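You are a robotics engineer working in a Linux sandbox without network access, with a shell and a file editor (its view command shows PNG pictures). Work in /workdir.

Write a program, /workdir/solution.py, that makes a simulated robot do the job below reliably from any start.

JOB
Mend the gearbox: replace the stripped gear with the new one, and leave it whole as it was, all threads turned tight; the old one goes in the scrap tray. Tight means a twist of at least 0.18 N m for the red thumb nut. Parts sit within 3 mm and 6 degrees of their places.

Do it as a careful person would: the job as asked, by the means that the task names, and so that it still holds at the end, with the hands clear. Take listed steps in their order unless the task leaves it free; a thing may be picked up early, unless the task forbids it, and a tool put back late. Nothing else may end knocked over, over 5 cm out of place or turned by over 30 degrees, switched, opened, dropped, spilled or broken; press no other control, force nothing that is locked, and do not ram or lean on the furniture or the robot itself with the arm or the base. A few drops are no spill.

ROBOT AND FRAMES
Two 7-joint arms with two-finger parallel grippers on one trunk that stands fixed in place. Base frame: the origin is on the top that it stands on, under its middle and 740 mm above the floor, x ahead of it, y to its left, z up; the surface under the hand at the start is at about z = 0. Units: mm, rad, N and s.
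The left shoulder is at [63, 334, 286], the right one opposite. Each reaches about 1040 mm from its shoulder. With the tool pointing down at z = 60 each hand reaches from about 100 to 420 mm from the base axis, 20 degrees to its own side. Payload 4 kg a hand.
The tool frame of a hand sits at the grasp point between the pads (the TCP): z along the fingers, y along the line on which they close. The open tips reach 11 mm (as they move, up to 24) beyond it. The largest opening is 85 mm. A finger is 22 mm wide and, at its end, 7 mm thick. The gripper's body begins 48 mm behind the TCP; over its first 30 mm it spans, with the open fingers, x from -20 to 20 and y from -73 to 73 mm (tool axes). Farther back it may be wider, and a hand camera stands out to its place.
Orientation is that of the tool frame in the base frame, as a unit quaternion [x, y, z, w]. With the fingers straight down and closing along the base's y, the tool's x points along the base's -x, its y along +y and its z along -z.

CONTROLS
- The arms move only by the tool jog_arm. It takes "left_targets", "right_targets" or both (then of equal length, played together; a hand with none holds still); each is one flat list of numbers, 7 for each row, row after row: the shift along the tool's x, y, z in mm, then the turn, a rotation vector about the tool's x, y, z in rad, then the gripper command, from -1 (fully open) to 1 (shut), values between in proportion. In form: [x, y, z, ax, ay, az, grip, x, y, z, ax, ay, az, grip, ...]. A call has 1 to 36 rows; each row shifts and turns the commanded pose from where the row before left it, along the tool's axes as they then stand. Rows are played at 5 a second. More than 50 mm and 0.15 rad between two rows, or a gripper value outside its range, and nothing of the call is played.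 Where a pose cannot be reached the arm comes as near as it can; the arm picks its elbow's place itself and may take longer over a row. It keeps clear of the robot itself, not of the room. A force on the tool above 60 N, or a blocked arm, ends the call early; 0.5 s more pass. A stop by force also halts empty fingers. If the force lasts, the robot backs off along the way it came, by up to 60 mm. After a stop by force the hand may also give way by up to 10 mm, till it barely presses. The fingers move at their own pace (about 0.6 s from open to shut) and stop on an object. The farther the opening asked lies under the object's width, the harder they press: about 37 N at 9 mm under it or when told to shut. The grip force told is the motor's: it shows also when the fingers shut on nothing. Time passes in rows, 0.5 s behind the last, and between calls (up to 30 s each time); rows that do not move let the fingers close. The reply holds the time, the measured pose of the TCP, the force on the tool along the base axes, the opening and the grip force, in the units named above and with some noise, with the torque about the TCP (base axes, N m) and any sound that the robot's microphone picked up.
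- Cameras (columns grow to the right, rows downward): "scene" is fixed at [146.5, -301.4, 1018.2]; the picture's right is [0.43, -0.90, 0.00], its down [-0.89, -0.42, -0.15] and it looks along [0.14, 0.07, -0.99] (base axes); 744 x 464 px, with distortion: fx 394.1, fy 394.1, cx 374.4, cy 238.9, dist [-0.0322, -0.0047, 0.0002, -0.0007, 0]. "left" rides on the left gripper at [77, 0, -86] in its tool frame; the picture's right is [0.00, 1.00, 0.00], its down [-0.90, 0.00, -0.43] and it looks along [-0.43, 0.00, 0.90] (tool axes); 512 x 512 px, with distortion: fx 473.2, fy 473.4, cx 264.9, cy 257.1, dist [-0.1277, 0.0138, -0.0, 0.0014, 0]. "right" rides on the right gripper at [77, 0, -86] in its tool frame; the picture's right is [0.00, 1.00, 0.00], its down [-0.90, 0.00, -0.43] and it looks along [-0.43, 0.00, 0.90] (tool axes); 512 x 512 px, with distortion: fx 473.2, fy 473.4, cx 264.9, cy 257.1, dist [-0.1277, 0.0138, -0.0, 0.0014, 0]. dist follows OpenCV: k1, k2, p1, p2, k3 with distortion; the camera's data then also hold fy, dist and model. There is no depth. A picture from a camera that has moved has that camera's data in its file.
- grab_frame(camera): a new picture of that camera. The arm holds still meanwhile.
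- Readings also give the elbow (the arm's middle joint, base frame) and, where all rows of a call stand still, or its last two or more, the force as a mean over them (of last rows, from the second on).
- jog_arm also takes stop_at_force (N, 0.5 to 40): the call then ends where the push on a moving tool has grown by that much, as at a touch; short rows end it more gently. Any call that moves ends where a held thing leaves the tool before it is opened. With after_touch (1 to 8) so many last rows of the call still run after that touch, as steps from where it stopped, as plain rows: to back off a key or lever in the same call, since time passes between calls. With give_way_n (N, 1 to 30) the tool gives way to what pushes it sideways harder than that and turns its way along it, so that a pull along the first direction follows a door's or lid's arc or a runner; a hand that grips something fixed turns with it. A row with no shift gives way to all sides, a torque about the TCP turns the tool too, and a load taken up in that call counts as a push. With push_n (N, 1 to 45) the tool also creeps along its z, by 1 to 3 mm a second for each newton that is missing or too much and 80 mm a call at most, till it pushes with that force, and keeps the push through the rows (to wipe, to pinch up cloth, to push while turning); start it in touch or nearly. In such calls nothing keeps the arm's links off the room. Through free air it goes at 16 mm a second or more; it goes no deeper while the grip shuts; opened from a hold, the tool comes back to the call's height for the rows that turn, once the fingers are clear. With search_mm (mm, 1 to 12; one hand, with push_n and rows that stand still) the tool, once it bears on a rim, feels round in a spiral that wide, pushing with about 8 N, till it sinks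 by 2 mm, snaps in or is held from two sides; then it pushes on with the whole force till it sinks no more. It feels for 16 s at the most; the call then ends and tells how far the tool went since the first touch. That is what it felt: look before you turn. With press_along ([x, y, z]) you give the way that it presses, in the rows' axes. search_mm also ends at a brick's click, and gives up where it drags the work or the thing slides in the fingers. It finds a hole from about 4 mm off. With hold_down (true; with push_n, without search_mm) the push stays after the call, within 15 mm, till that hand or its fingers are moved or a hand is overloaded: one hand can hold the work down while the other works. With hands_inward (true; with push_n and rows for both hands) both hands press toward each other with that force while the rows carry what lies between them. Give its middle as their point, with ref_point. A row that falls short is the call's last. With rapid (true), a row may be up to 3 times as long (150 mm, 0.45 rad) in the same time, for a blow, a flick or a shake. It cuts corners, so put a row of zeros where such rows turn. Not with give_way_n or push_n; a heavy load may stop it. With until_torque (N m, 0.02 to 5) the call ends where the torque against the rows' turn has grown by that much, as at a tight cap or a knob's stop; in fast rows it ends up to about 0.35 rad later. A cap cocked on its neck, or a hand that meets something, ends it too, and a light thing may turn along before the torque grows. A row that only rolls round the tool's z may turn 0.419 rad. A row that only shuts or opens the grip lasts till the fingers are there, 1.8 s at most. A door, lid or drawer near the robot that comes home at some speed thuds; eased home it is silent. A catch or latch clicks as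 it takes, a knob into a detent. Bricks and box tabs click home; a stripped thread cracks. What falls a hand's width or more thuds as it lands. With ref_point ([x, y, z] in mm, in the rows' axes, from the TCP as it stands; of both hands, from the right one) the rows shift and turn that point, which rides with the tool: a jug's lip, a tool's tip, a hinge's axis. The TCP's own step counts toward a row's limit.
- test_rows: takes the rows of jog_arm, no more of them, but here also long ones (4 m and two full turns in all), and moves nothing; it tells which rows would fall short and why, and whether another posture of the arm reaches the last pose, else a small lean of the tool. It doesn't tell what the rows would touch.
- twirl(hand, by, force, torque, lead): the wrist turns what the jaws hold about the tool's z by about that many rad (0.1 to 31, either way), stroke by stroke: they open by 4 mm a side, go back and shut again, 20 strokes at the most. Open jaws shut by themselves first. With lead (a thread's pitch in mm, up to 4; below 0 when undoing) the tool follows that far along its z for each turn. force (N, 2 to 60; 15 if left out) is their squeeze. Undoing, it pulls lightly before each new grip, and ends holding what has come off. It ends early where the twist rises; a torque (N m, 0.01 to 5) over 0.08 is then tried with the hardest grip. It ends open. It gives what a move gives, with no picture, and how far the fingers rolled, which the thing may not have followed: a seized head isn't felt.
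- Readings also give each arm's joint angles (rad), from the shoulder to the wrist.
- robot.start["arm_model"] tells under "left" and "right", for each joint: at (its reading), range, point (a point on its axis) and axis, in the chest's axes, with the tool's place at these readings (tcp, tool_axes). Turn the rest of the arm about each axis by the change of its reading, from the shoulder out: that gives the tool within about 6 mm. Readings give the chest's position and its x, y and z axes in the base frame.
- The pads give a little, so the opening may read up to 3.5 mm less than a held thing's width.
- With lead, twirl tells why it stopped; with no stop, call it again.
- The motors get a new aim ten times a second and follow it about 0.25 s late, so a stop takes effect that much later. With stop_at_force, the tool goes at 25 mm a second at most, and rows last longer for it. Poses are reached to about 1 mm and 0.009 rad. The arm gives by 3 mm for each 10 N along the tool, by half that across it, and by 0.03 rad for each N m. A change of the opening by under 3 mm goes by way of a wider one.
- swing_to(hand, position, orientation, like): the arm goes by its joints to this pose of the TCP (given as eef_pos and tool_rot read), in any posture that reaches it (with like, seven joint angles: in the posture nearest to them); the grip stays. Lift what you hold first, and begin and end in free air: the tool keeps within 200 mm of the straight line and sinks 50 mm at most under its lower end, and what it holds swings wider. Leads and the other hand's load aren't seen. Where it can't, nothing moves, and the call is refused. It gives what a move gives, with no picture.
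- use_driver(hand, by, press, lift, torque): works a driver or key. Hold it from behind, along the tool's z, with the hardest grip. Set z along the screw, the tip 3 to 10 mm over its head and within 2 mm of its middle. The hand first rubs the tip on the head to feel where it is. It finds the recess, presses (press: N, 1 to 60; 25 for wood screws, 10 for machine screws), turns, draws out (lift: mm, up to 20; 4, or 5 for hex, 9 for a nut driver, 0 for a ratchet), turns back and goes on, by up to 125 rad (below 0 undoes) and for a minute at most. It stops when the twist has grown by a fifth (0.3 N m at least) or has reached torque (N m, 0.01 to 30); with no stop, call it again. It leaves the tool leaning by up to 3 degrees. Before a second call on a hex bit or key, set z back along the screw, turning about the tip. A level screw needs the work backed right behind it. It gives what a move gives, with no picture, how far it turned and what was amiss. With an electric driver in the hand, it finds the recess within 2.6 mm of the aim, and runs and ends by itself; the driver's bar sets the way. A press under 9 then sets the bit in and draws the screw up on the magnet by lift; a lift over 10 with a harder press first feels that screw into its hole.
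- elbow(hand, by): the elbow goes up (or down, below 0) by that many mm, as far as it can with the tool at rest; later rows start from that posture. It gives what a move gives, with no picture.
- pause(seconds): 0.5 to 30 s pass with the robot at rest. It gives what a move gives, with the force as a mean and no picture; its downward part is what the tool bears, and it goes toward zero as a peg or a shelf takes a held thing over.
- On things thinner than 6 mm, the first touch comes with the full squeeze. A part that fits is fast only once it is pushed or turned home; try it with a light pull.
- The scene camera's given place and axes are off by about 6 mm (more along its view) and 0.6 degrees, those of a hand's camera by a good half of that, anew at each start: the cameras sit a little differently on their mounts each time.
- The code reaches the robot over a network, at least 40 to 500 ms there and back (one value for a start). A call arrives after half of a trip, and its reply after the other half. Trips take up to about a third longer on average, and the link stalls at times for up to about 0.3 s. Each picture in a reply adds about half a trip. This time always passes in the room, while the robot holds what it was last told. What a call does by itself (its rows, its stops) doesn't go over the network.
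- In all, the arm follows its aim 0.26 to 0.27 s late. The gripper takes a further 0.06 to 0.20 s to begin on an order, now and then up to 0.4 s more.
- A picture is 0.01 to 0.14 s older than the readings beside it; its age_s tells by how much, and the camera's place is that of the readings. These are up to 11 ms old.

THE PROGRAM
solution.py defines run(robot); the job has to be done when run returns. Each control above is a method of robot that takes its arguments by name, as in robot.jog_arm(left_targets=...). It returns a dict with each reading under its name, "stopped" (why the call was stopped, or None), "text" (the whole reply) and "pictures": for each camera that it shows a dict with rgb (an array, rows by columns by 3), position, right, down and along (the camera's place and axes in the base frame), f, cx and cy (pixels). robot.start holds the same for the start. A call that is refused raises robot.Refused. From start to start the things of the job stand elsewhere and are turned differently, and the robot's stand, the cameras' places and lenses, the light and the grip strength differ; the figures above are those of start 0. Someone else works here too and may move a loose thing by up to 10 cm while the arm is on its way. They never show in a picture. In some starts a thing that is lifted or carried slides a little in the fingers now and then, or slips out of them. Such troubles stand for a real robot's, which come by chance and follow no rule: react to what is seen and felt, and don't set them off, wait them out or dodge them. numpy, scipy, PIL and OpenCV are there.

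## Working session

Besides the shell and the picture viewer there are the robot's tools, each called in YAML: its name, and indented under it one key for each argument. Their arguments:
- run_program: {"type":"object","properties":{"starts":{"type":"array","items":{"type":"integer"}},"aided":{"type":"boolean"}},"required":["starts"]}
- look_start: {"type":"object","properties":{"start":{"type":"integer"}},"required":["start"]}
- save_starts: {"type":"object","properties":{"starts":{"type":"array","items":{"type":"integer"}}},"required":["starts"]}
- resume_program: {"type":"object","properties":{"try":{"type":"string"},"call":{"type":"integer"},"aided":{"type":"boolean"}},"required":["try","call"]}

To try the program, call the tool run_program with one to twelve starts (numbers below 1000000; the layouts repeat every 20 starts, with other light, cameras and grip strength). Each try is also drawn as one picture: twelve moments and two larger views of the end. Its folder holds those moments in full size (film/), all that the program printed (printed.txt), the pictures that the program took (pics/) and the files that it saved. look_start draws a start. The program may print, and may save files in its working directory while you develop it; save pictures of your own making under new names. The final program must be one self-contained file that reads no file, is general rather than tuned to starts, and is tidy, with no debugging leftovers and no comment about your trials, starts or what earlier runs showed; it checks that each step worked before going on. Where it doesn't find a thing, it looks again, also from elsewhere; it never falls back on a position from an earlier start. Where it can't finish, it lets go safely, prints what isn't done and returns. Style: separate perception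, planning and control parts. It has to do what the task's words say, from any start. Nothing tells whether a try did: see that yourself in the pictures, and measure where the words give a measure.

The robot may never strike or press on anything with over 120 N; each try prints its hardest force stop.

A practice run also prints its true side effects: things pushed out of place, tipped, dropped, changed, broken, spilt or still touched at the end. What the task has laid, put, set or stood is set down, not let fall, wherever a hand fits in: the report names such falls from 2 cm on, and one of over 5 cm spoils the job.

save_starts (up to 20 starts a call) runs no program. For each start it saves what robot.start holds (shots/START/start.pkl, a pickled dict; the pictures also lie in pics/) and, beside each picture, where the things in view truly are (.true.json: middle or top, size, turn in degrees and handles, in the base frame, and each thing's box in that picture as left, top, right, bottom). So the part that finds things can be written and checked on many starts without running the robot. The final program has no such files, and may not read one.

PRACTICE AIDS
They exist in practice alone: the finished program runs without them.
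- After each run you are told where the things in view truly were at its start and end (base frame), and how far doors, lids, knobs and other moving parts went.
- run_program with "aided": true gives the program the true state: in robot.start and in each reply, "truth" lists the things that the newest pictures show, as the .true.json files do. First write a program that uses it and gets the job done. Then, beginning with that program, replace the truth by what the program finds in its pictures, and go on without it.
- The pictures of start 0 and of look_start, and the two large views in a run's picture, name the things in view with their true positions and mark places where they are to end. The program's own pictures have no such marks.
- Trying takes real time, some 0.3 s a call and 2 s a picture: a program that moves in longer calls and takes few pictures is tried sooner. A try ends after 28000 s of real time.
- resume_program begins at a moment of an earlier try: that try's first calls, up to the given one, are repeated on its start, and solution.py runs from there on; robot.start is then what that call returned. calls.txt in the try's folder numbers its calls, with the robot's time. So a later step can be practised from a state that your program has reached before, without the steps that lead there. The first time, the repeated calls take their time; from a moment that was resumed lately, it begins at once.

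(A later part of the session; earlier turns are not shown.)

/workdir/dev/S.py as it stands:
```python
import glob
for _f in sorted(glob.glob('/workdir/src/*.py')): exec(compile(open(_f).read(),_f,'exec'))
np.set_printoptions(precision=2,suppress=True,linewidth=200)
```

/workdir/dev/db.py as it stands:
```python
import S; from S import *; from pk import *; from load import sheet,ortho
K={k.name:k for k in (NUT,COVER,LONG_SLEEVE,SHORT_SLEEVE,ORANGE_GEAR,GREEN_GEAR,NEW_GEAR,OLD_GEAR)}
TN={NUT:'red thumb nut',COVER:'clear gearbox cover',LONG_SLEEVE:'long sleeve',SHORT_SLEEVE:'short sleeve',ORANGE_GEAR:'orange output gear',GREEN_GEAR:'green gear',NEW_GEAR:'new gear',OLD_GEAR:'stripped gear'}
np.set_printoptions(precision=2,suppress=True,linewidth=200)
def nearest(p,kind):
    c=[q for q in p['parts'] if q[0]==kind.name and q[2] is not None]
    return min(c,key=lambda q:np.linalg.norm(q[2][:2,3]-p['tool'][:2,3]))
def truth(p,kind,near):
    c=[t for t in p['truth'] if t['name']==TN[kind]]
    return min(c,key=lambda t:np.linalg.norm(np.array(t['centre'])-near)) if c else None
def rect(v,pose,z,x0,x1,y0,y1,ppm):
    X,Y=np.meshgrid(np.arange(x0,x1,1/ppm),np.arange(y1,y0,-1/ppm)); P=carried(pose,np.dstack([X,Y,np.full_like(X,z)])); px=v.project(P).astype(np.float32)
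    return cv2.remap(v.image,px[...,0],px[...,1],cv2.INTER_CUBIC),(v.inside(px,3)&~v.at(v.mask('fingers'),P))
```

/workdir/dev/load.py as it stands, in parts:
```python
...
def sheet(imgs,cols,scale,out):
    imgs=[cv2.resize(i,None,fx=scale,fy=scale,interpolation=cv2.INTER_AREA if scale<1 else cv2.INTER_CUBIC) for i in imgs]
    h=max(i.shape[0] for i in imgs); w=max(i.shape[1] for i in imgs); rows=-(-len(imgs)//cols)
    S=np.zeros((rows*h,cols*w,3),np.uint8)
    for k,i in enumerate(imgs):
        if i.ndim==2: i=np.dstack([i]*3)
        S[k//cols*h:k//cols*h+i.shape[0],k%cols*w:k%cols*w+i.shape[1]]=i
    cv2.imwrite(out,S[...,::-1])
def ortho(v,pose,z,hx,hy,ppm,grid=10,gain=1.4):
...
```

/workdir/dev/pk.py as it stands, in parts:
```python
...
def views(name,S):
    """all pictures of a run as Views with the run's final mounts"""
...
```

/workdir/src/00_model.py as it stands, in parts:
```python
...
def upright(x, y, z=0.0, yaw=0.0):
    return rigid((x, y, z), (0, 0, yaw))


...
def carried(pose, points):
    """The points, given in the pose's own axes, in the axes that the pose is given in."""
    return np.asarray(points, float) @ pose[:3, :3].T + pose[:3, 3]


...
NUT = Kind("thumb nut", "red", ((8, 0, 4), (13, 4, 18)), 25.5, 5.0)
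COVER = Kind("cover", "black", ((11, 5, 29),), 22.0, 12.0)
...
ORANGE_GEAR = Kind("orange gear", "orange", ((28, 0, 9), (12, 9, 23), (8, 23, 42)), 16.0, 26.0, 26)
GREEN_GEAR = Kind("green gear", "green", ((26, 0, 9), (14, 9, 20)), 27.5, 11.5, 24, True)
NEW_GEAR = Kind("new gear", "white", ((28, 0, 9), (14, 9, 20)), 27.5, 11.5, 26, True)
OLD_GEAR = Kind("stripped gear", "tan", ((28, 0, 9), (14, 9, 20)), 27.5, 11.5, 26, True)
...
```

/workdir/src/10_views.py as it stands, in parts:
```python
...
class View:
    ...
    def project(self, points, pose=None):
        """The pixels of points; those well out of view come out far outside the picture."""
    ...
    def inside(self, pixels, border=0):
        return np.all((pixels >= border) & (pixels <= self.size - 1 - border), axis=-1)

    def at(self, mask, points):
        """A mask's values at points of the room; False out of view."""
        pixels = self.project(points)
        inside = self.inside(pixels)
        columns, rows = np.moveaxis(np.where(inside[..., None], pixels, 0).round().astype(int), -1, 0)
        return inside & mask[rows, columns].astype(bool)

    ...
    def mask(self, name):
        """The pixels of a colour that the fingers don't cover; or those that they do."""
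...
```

View /workdir/dev/a.png

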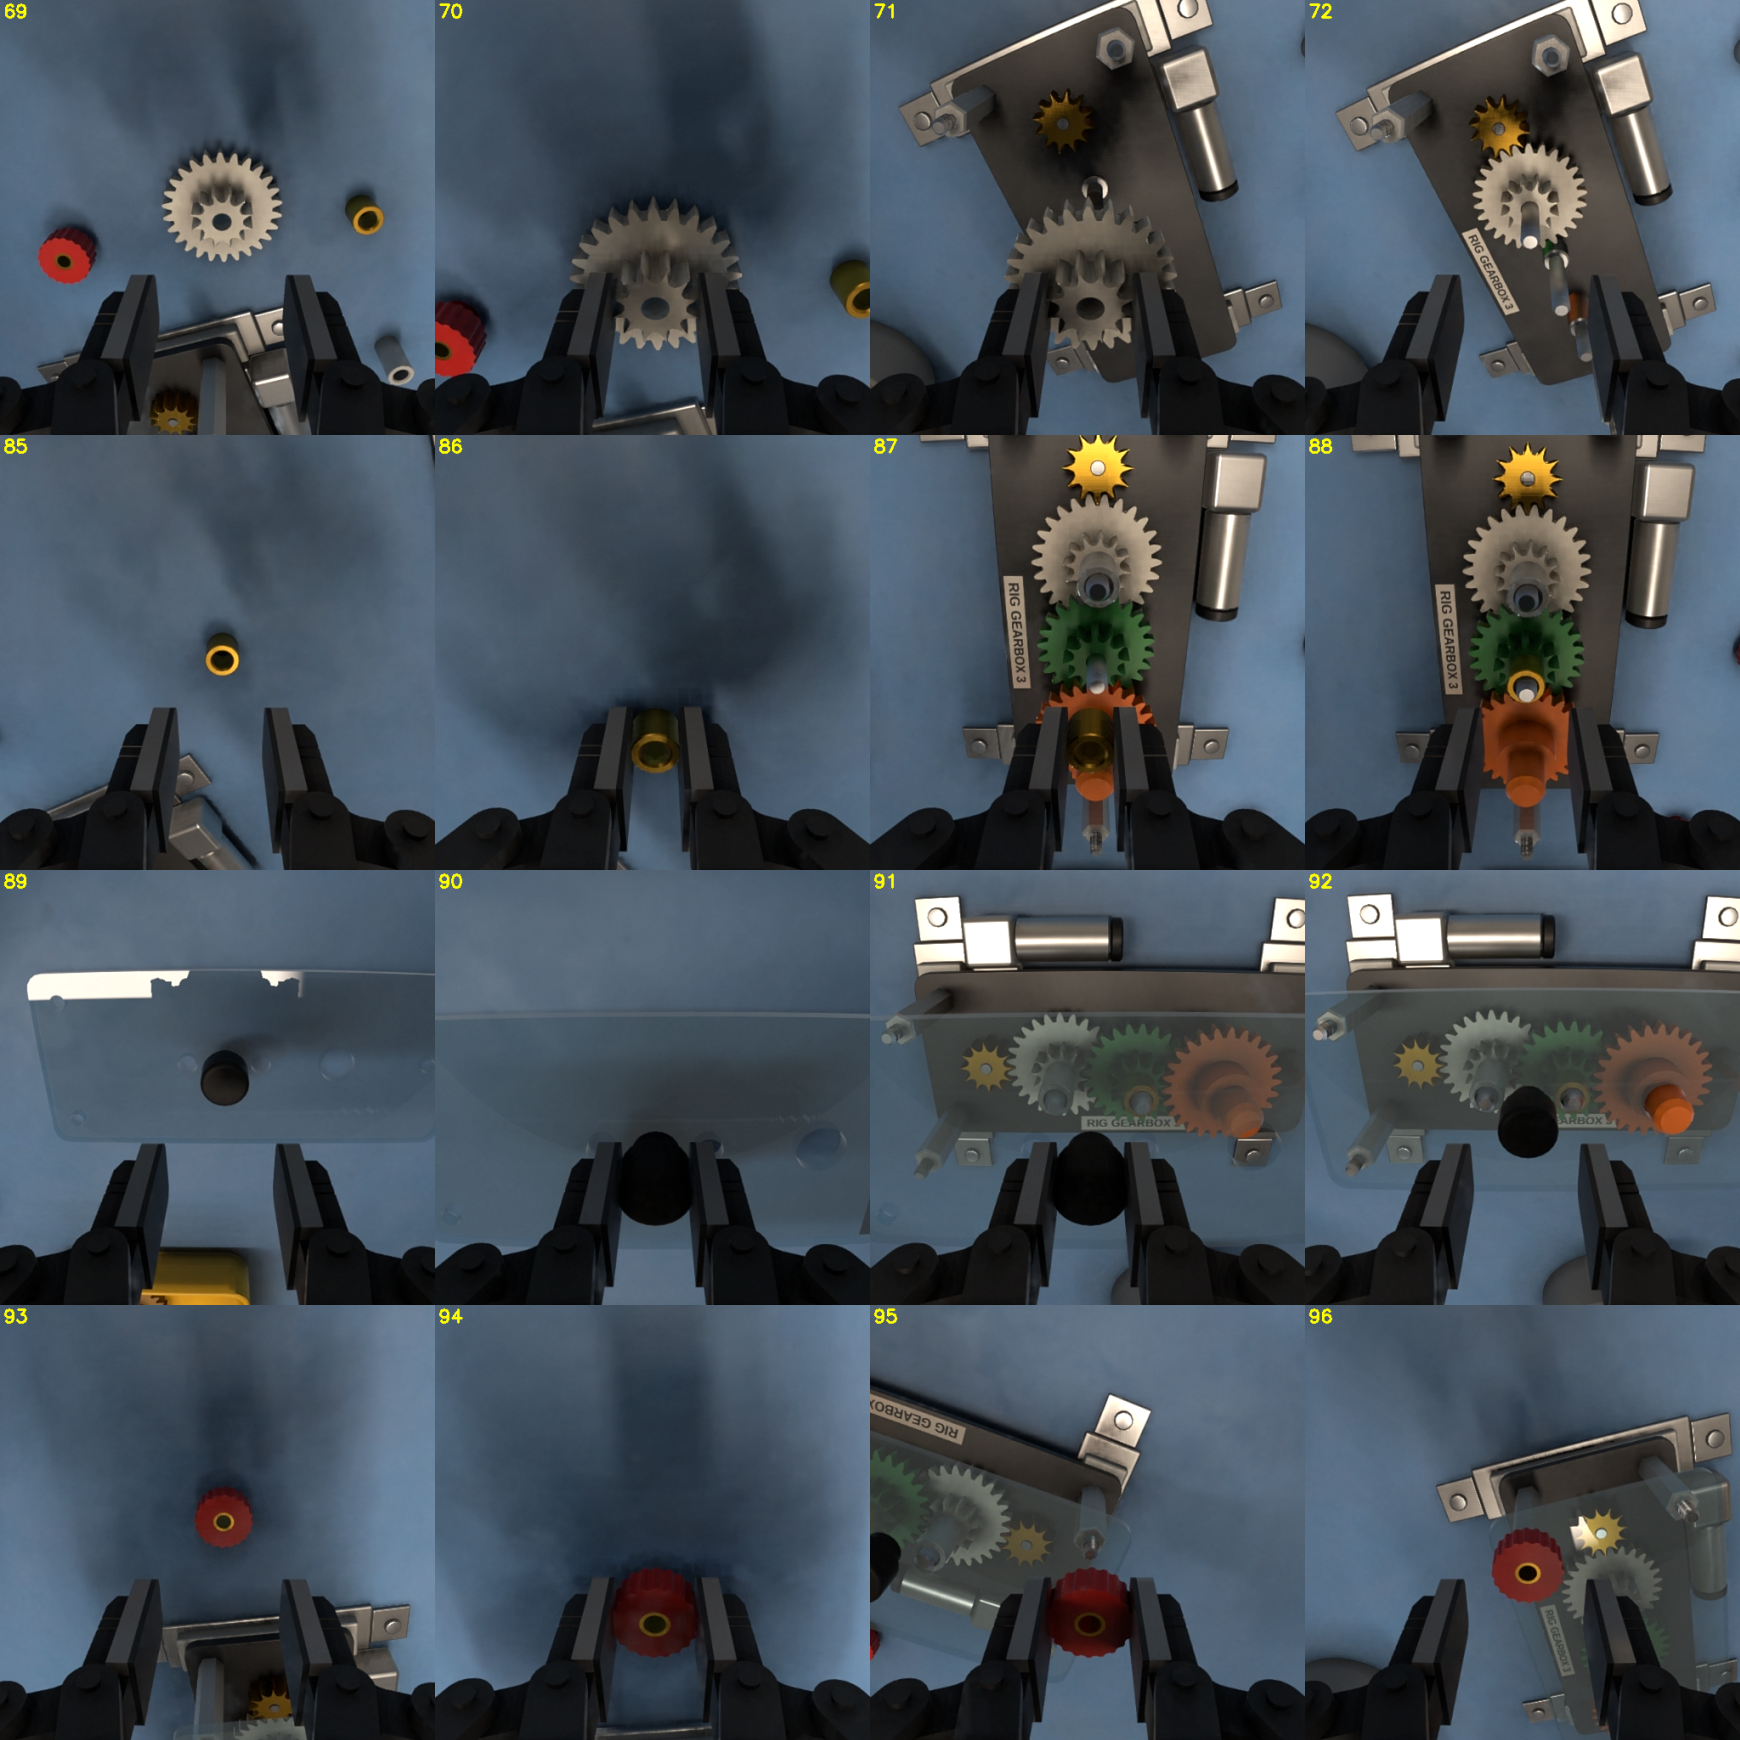

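```bash
cd /workdir/data/runs; grep -n -B3 -A2 "RECOVER" *.txt | grep -v "no way\|would meet" | grep -i "left the tool\|DROPPED\|RECOVER\|SLID" | cut -c1-420; echo; grep -h "DROPPED" *.txt | cut -c1-100,330-620; echo; grep "MOVED\|SLID" *.txt | cut -c1-230
```

```text
015_start10.txt:173: 609.1 #329 RECOVER the stripped gear did not come up: stopped in row 8 (right hand): the force on the tool changed by as much as was asked; the commanded pose now lies on the row's line, as far along as the tool got
015_start10.txt-174- 629.0 #342 DROPPED stripped gear from [134.5 122.4 225.4] [165.4 129.5   0. ] {'name': 'stripped gear', 'centre': [167.0, 129.0, 31.0], 'size': [56.0, 52.0, 20.0], 'yaw': -90.0, 'tilt': 0, 'foot_top_z': [21.0, 41.0]} in box [-31.7   1.4  31.2]
015_start11.txt-147- 605.7 #299    reply [ 264.9 -173.3  130.5] F [ 0.8 -1.1  2.9] w 0.2 stopped in row 1 (left hand): the held thing left the tool
015_start11.txt-148- 605.7 #299   set_down left . table RAISED Retry('the left arm was stopped on its way: stopped in row 1 (left hand): the held thing left the tool; the commanded pose is now the measured one')
015_start11.txt:149: 605.7 #299 RECOVER the left arm was stopped on its way: stopped in row 1 (left hand): the held thing left the tool; the commanded pose is now the measured one
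015_start11.txt-150- 627.5 #312 DROPPED green gear from [ 287.4 -151.2  226.6] [ 264.9 -173.3    0. ] {'name': 'green gear', 'centre': [372.0, -132.0, 10.0], 'size': [52.0, 52.0, 20.0], 'yaw': -71.0, 'tilt': 0, 'foot_top_z': [0.0, 20.0]} in box [ 55.  104.1   9.8]
015_start2.txt:174: 664.8 #340 RECOVER the fingers did not get hold of the new gear
015_start3.txt:80: 519.3 #200 RECOVER the thumb nut did not come up: None
015_start5.txt:122: 488.3 #250 RECOVER the short sleeve did not come up: stopped in row 5 (left hand): the force on the tool changed by as much as was asked; the commanded pose now lies on the row's line, as far along as the tool got
015_start5.txt-123- 506.5 #262 DROPPED short sleeve from [ 240.4 -237.8  226. ] [ 215.2 -258.4    0. ] {'name': 'short sleeve', 'centre': [215.0, -258.0, 59.0], 'size': [15.0, 15.0, 14.0], 'yaw': -92.0, 'tilt': 0, 'foot_top_z': [52.0, 66.0]} in box [ 6.3 -0.  58.6]
015_start6.txt:206: 723.9 #386 RECOVER the fingers did not get hold of the orange gear
015_start7.txt:222: 703.2 #399 RECOVER the fingers did not get hold of the long sleeve

 629.0 #342 DROPPED stripped gear from [134.5 122.4 225.4] [165.4 129.5   0. ] {'name': 'stripped ge
 627.5 #312 DROPPED green gear from [ 287.4 -151.2  226.6] [ 264.9 -173.3    0. ] {'name': 'green ge
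 506.5 #262 DROPPED short sleeve from [ 240.4 -237.8  226. ] [ 215.2 -258.4    0. ] {'name': 'short 

013_start0.txt: 369.8 #173    hold w 25.8 held [-0.  0. 30.] d [-0.1 -0.7 -0.4] dyaw 175.0 tilt 3 miss [-0.1  0.1  0.8] SLID
013_start0.txt: 380.6 #178    hold w 25.8 held [-0.  0. 30.] d [-2.   0.2  0.3] dyaw 174.4 tilt 3 miss [-1.1  0.3 -1.7] SLID
013_start17.txt: 230.6 #128    hold w 24.9 held [-2.4 -0.  31. ] d [ 4.9 -0.3 -0.1] dyaw 125.1 tilt 1 miss [-1.6 -0.1  0.9] SLID
013_start17.txt: 469.9 #228    hold w 25.9 held [-0.3  0.7 29.9] d [ 2.6 -0.7 -0.5] dyaw 126.7 tilt 2 miss [-0.6 -0.1 -0.5] SLID
013_start17.txt: 497.1 #249    hold w 22.1 held [ 0.3  0.  35.9] d [ 0.1 -2.6  0.8] dyaw 0.0 tilt 0 miss [ 1.8  0.4 -1.7] SLID
013_start17.txt: 816.2 #475    hold w 22.1 held [ 0.7  0.  35.8] d [ 0.1 -2.7 -0.5] dyaw -0.1 tilt 0 miss [-0.4  0.4 -0.6] SLID
013_start17.txt: 850.8 #504    hold w 25.2 held [ 0.6  0.  28.9] d [-3.1  1.3 -0.3] dyaw 125.5 tilt 0 miss [ 0.2 -1.  -0.6] SLID
013_start17.txt:1013.4 #564    hold w 25.4 held [ 0.1  0.  29.2] d [-2.2  1.3  1.2] dyaw 0.2 tilt 1 miss [0.3 0.3 1.2] SLID
013_start17.txt:1160.7 #621    hold w 25.6 held [-0.7  0.  29.9] d [-2.6  0.3  0. ] dyaw 127.2 tilt 1 miss [-0.4  1.3  0.7] SLID
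013_start17.txt:1297.0 #662    truth [215.0, -44.0, 81.0] -80.0 0 d [ 1.   3.3 -0.3] dyaw 18.9 MOVED
015_start1.txt: 454.1 #205    hold w 25.8 held [ 1.  -1.4 28.3] d [-1.7  2.5  0.8] dyaw -77.3 tilt 0 miss [-0.9  1.4  0.8] SLID
015_start11.txt: 858.5 #470    hold w 21.7 held [ 0.2  0.  35.6] d [-0.7  2.8 -0.8] dyaw 0.0 tilt 0 miss [ 0.4  1.5 -1.3] SLID
015_start16.txt: 336.4 #156    hold w 24.9 held [-0.4  0.3 28.5] d [3.7 0.2 0.6] dyaw 82.0 tilt 1 miss [-0.4 -0.4 -0.7] SLID
015_start16.txt: 447.7 #195    hold w 25.9 held [-1.5  0.1 27.9] d [5.  0.7 0.6] dyaw 84.0 tilt 0 miss [-1.3 -0.6 -1.3] SLID
015_start16.txt: 459.7 #200    hold w 25.9 held [ 3.5  0.7 28.5] d [-2.7 -2.4  0.5] dyaw 84.4 tilt 0 miss [-0.4 -0.5  0.5] SLID
015_start2.txt: 667.1 #343    truth [280.0, 222.0, 10.0] -3.0 0 d [  1. -56.   0.] dyaw 5.0 MOVED
015_start5.txt: 420.2 #196    hold w 0.0 held [-0.3 -0.4 29.2] d [17.5  0.9 65.8] dyaw -40.1 tilt 90 miss [ 0.   0.3 -0.2] SLID
015_start5.txt: 427.7 #202    truth [277.0, -9.0, 13.0] -160.0 90 d [ 1.1 -1.   4. ] dyaw -40.1 MOVED
015_start6.txt: 726.1 #389    truth [26.0, -249.0, 21.0] -2.0 0 d [-31.4 -64.5   0. ] dyaw -4.0 MOVED
015_start7.txt: 650.3 #358    hold w 27.1 held [ 0.7  0.  35.4] d [-0.1  1.5 -4.1] dyaw 0.2 tilt 0 miss [-0.3 -0.1  2.9] SLID
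015_start7.txt: 705.2 #402    truth [336.0, 95.0, 13.0] 149.0 0 d [-7.  87.1  0.5] dyaw -1.1 MOVED
015_start8.txt: 199.9 #109    hold w 25.3 held [-0.4 -0.6 29.1] d [ 3.1  1.6 -0.9] dyaw 124.6 tilt 1 miss [ 1.  -0.5  0.1] SLID
015_start9.txt: 995.8 #525    hold w 25.7 held [ 0.5  0.  29. ] d [3.1 0.9 0.7] dyaw 129.6 tilt 2 miss [-1.5 -0.1  0.5] SLID
015_start9.txt:1132.6 #564    truth [247.0, 140.0, 81.0] -73.0 0 d [-2.1 -3.8 -0.3] dyaw 18.8 MOVED
```

```bash
cd /workdir/data/runs; tail -n 22 013_start0.txt | cut -c1-260; echo ----; sed -n 85,106p 015_start5.txt | cut -c1-220; echo ----; sed -n 140,148p 015_start11.txt | cut -c1-220; echo; for f in *.txt; do echo $f $(grep -c "lift .*->" $f) $(tail -n 3 $f | head -n 2 | cut -c1-120); done
```

```text
  File "solution.py", line 1360, in mend
    self.bring(part, "table")
    ~~~~~~~~~~^^^^^^^^^^^^^^^
  File "solution.py", line 1406, in g
    try: r=f(self,*a,**k)
           ~^^^^^^^^^^^^^
  File "solution.py", line 1347, in bring
    self.park(hand)
    ~~~~~~~~~^^^^^^
  File "solution.py", line 1168, in park
    self.set_down(hand, parkings(self.bench, hand.arm, hand.load, hand.held, accept), "table")
    ~~~~~~~~~~~~~^^^^^^^^^^^^^^^^^^^^^^^^^^^^^^^^^^^^^^^^^^^^^^^^^^^^^^^^^^^^^^^^^^^^^^^^^^^^^
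  File "solution.py", line 1406, in g
    try: r=f(self,*a,**k)
           ~^^^^^^^^^^^^^
  File "solution.py", line 1155, in set_down
    option = self.go(hand, options)
  File "solution.py", line 1011, in go
    raise Retry(f"the {hand.side} arm was stopped on its way: {hand.stopped}")
<run_path>.Retry: the left arm was stopped on its way: stopped in row 8 (left hand): the held thing left the tool; the commanded pose is now the measured one

 642.7 #312 real 579.0737361907959
----
 431.4 #205     sight . cover -> pose[ 215.  -238.7   67.4] y-90.0 t0.0
 437.1 #211    hold w 22.1 held [-0.1  0.  36.4] d [ 0.  -1.6 -0.1] dyaw 0.0 tilt 0 miss [ 0.1 -0.6 -0.1] 
 437.1 #211       note_hold left -> None
 437.1 #211     close_on left cover opt[ 215.  -238.7  103.9] h-0.00 l0.00 c1.8 -> None
 437.1 #211   grasp left cover . -> opt[ 215.  -238.7  103.9] h-0.00 l0.00 c1.8
 439.7 #212   lift left opt[ 215.  -238.7  103.9] h-0.00 l0.00 c1.8 -> None
 445.6 #215    hold w 22.1 held [-0.1  0.  36.4] d [-0.2 -0.5 -0.2] dyaw 0.4 tilt 0 miss [-1.7  0.6 -0.7] 
 445.6 #215     check_hold left -> None
 451.1 #218    reply [390.6  56.   36.7] F [ 0.8  0.1 -0.3] w 22.1 stopped in row 10 (left hand): touch
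 454.4 #221    truth [385.0, 66.0, 15.0] 120.0 0 d [ 0.8 -1.1  0.5] dyaw -0.1 
 454.4 #221     sight . cover -> pose[390.8  56.1   0. ] y120.1 t0.0
 454.4 #221   set_down left . table -> None
 454.4 #221 bring cover table -> None
 454.4 #221   activate left -> None
 458.4 #224    truth [215.0, -221.0, 54.0] -90.0 0 d [-0.   0.4  0.1] dyaw 0.0 
 458.4 #224     sight . long sleeve -> pose[ 215.  -221.1   41.4] y-90.0 t0.0
 464.1 #230    hold w 14.7 held [ 0.   0.  34.7] d [-0.4 -0.6 -0.1] dyaw 0.0 tilt 0 miss [-0.7  0.   0. ] 
 464.1 #230       note_hold left -> None
 464.1 #230     close_on left long sleeve opt[ 215.  -221.1   76.1] h-1.57 l0.00 c1.0 -> None
 464.1 #230   grasp left long sleeve . -> opt[ 215.  -221.1   76.1] h-1.57 l0.00 c1.0
 467.5 #231   lift left opt[ 215.  -221.1   76.1] h-1.57 l0.00 c1.0 -> None
 470.4 #234    hold w 14.7 held [ 0.   0.  34.7] d [ 0.7 -0.   0.6] dyaw -0.2 tilt 0 miss [-2.4 -0.1  0.1] 
----
 571.4 #288    truth [264.0, -172.0, 42.0] -45.0 0 d [-0.1  0.1 -0.2] dyaw -0.0 
 571.4 #288     sight . green gear -> pose[ 263.6 -170.9   32.2] y-45.0 t0.0
 579.7 #296    hold w 27.4 held [-1.3  0.  35.8] d [-1.  -0.3  0.2] dyaw 0.0 tilt 0 miss [ 0.8 -1.1  0.2] 
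 579.7 #296       note_hold left -> None
 579.7 #296     close_on left green gear opt[ 263.6 -170.9   67.8] h-1.05 l0.00 c0.8 -> None
 579.7 #296   grasp left green gear . -> opt[ 263.6 -170.9   67.8] h-1.05 l0.00 c0.8
 584.0 #297   lift left opt[ 263.6 -170.9   67.8] h-1.05 l0.00 c0.8 -> None
 605.7 #299    reply [ 264.9 -173.3  130.5] F [ 0.8 -1.1  2.9] w 0.2 stopped in row 1 (left hand): the held thing left the tool
 605.7 #299   set_down left . table RAISED Retry('the left arm was stopped on its way: stopped in row 1 (left hand): the held thing left the tool; the commanded pose is now the measured one')

013_start0.txt 7 <run_path>.Retry: the left arm was stopped on its way: stopped in row 8 (left hand): the held thing left the tool; the c
013_start17.txt 18 1297.0 #662 screw_on thumb nut -> None 1297.0 #662 bring thumb nut seat -> None
013_start4.txt 2 <run_path>.Retry: the thumb nut did not come up: stopped in row 6 (left hand): the force on the tool changed by as much
013_start7.txt 0 <run_path>.Retry: the left arm was stopped on its way: stopped in row 10 (left hand): the arm was blocked; the commanded
015_start1.txt 16 <run_path>.Stuck: the cover stopped 17.4 mm short of its seat
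015_start10.txt 8 <run_path>.Stuck: tipped
015_start11.txt 15 <run_path>.Stuck: the cover stopped 3.4 mm short of its seat
015_start13.txt 1 <run_path>.Retry: the right hand has no way to set the thumb nut down
015_start16.txt 11 <run_path>.Stuck: the green gear stopped 40.4 mm short of its seat
015_start2.txt 18 1363.1 #648 screw_on thumb nut -> None 1363.1 #648 bring thumb nut seat -> None
015_start3.txt 8 <run_path>.Stuck: the stripped gear could not be brought to the tray
015_start5.txt 5 <run_path>.Stuck: tipped
015_start6.txt 18 1313.0 #635 screw_on thumb nut -> None 1313.0 #635 bring thumb nut seat -> None
015_start7.txt 13 <run_path>.Stuck: the long sleeve stopped 28.4 mm short of its seat
015_start8.txt 9 <run_path>.Stuck: the stripped gear could not be brought to the tray
015_start9.txt 18 1297.0 #620 screw_on thumb nut -> None 1297.0 #620 bring thumb nut seat -> None
```

```bash
cd /workdir/dev; cat > v3.py <<'E'
from db import *
import sys
P=views('015_start2',S)
ims=[]
for i,kind,z in ((69,NEW_GEAR,9),(69,NEW_GEAR,20),(62,GREEN_GEAR,9),(58,ORANGE_GEAR,9),(63,OLD_GEAR,9),(93,NUT,18)):
    p=P[i]; v=p['view']; t=truth(p,kind,p['tool'][:3,3]); c=np.array(t['centre'])-[0,0,kind.height/2]
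    pose=upright(*c,np.radians(t['yaw']))
    if kind is OLD_GEAR: pose=pose@upright(-2,0)
    ims.append(ortho(v,pose,z,32,32,9,grid=5))
sheet(ims,3,1,'a.png')
E
python3 v3.py
```

```text
(no output)
```

View /workdir/dev/a.png

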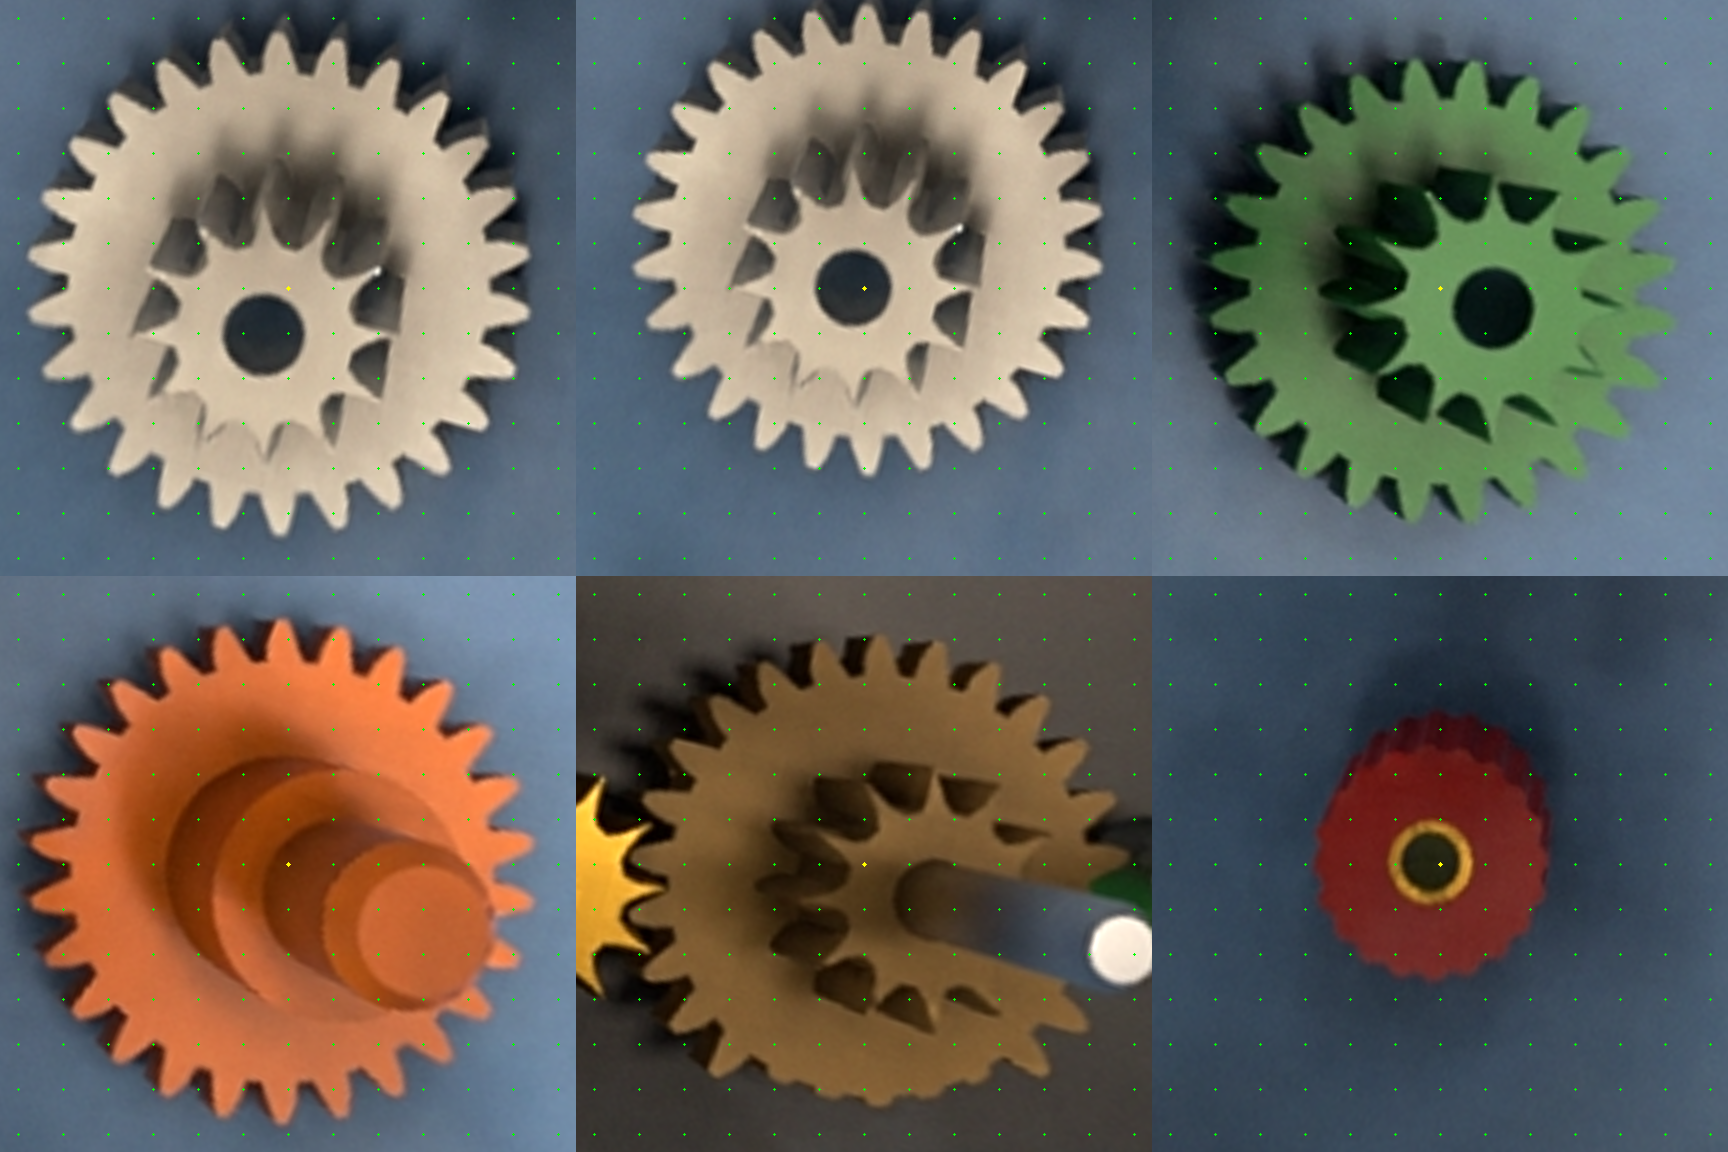

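```bash
cd /workdir/dev; cat > v4.py <<'E'
from db import *
ims=[]
def crop(v,c,h=110,gain=2.2,g=0.7):
    x,y=v.project(c).round().astype(int); x=np.clip(x,h,512-h); y=np.clip(y,h,512-h)
    im=v.image[y-h:y+h,x-h:x+h]; return cv2.resize(np.clip(255*(im/255*gain)**g,0,255).astype(np.uint8),None,fx=2,fy=2,interpolation=cv2.INTER_CUBIC)
for run in ('015_start2','015_start6'):
    P=views(run,S)
    for p in P:
        if 'cover' in p['tag'] and ('grasp:cover' in p['tag']) and p['t']>700:
            q=nearest(p,COVER); ims.append(crop(p['view'],q[2][:3,3]+[0,0,15]))
    c=[]
    for p in P:
        if p['cam']=='scene': continue
        q=[q for q in p['parts'] if q[0]=='cover']
        if q and q[0][1]=='table':
            v=p['view']; k=q[0][2][:3,3]+[0,0,15]
            if v.inside(v.project(k),25) and not v.at(v.mask('fingers'),k): d=v.eye-k; c.append((np.hypot(*d[:2])/d[2],p,k))
    c.sort(key=lambda x:-x[0])
    for _,p,k in c[:2]: ims.append(cv2.resize(crop(p['view'],k,55),None,fx=2,fy=2))
    for p in P:
        if 'sleeve' in p['tag'] and 'note_hold' in p['tag']:
            ims.append(cv2.resize(crop(p['view'],carried(p['tool']@p['held'],(0,0,10)),73),(440,440)))
sheet(ims,4,1,'a.png')
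E
python3 v4.py
```

```text
(no output)
```

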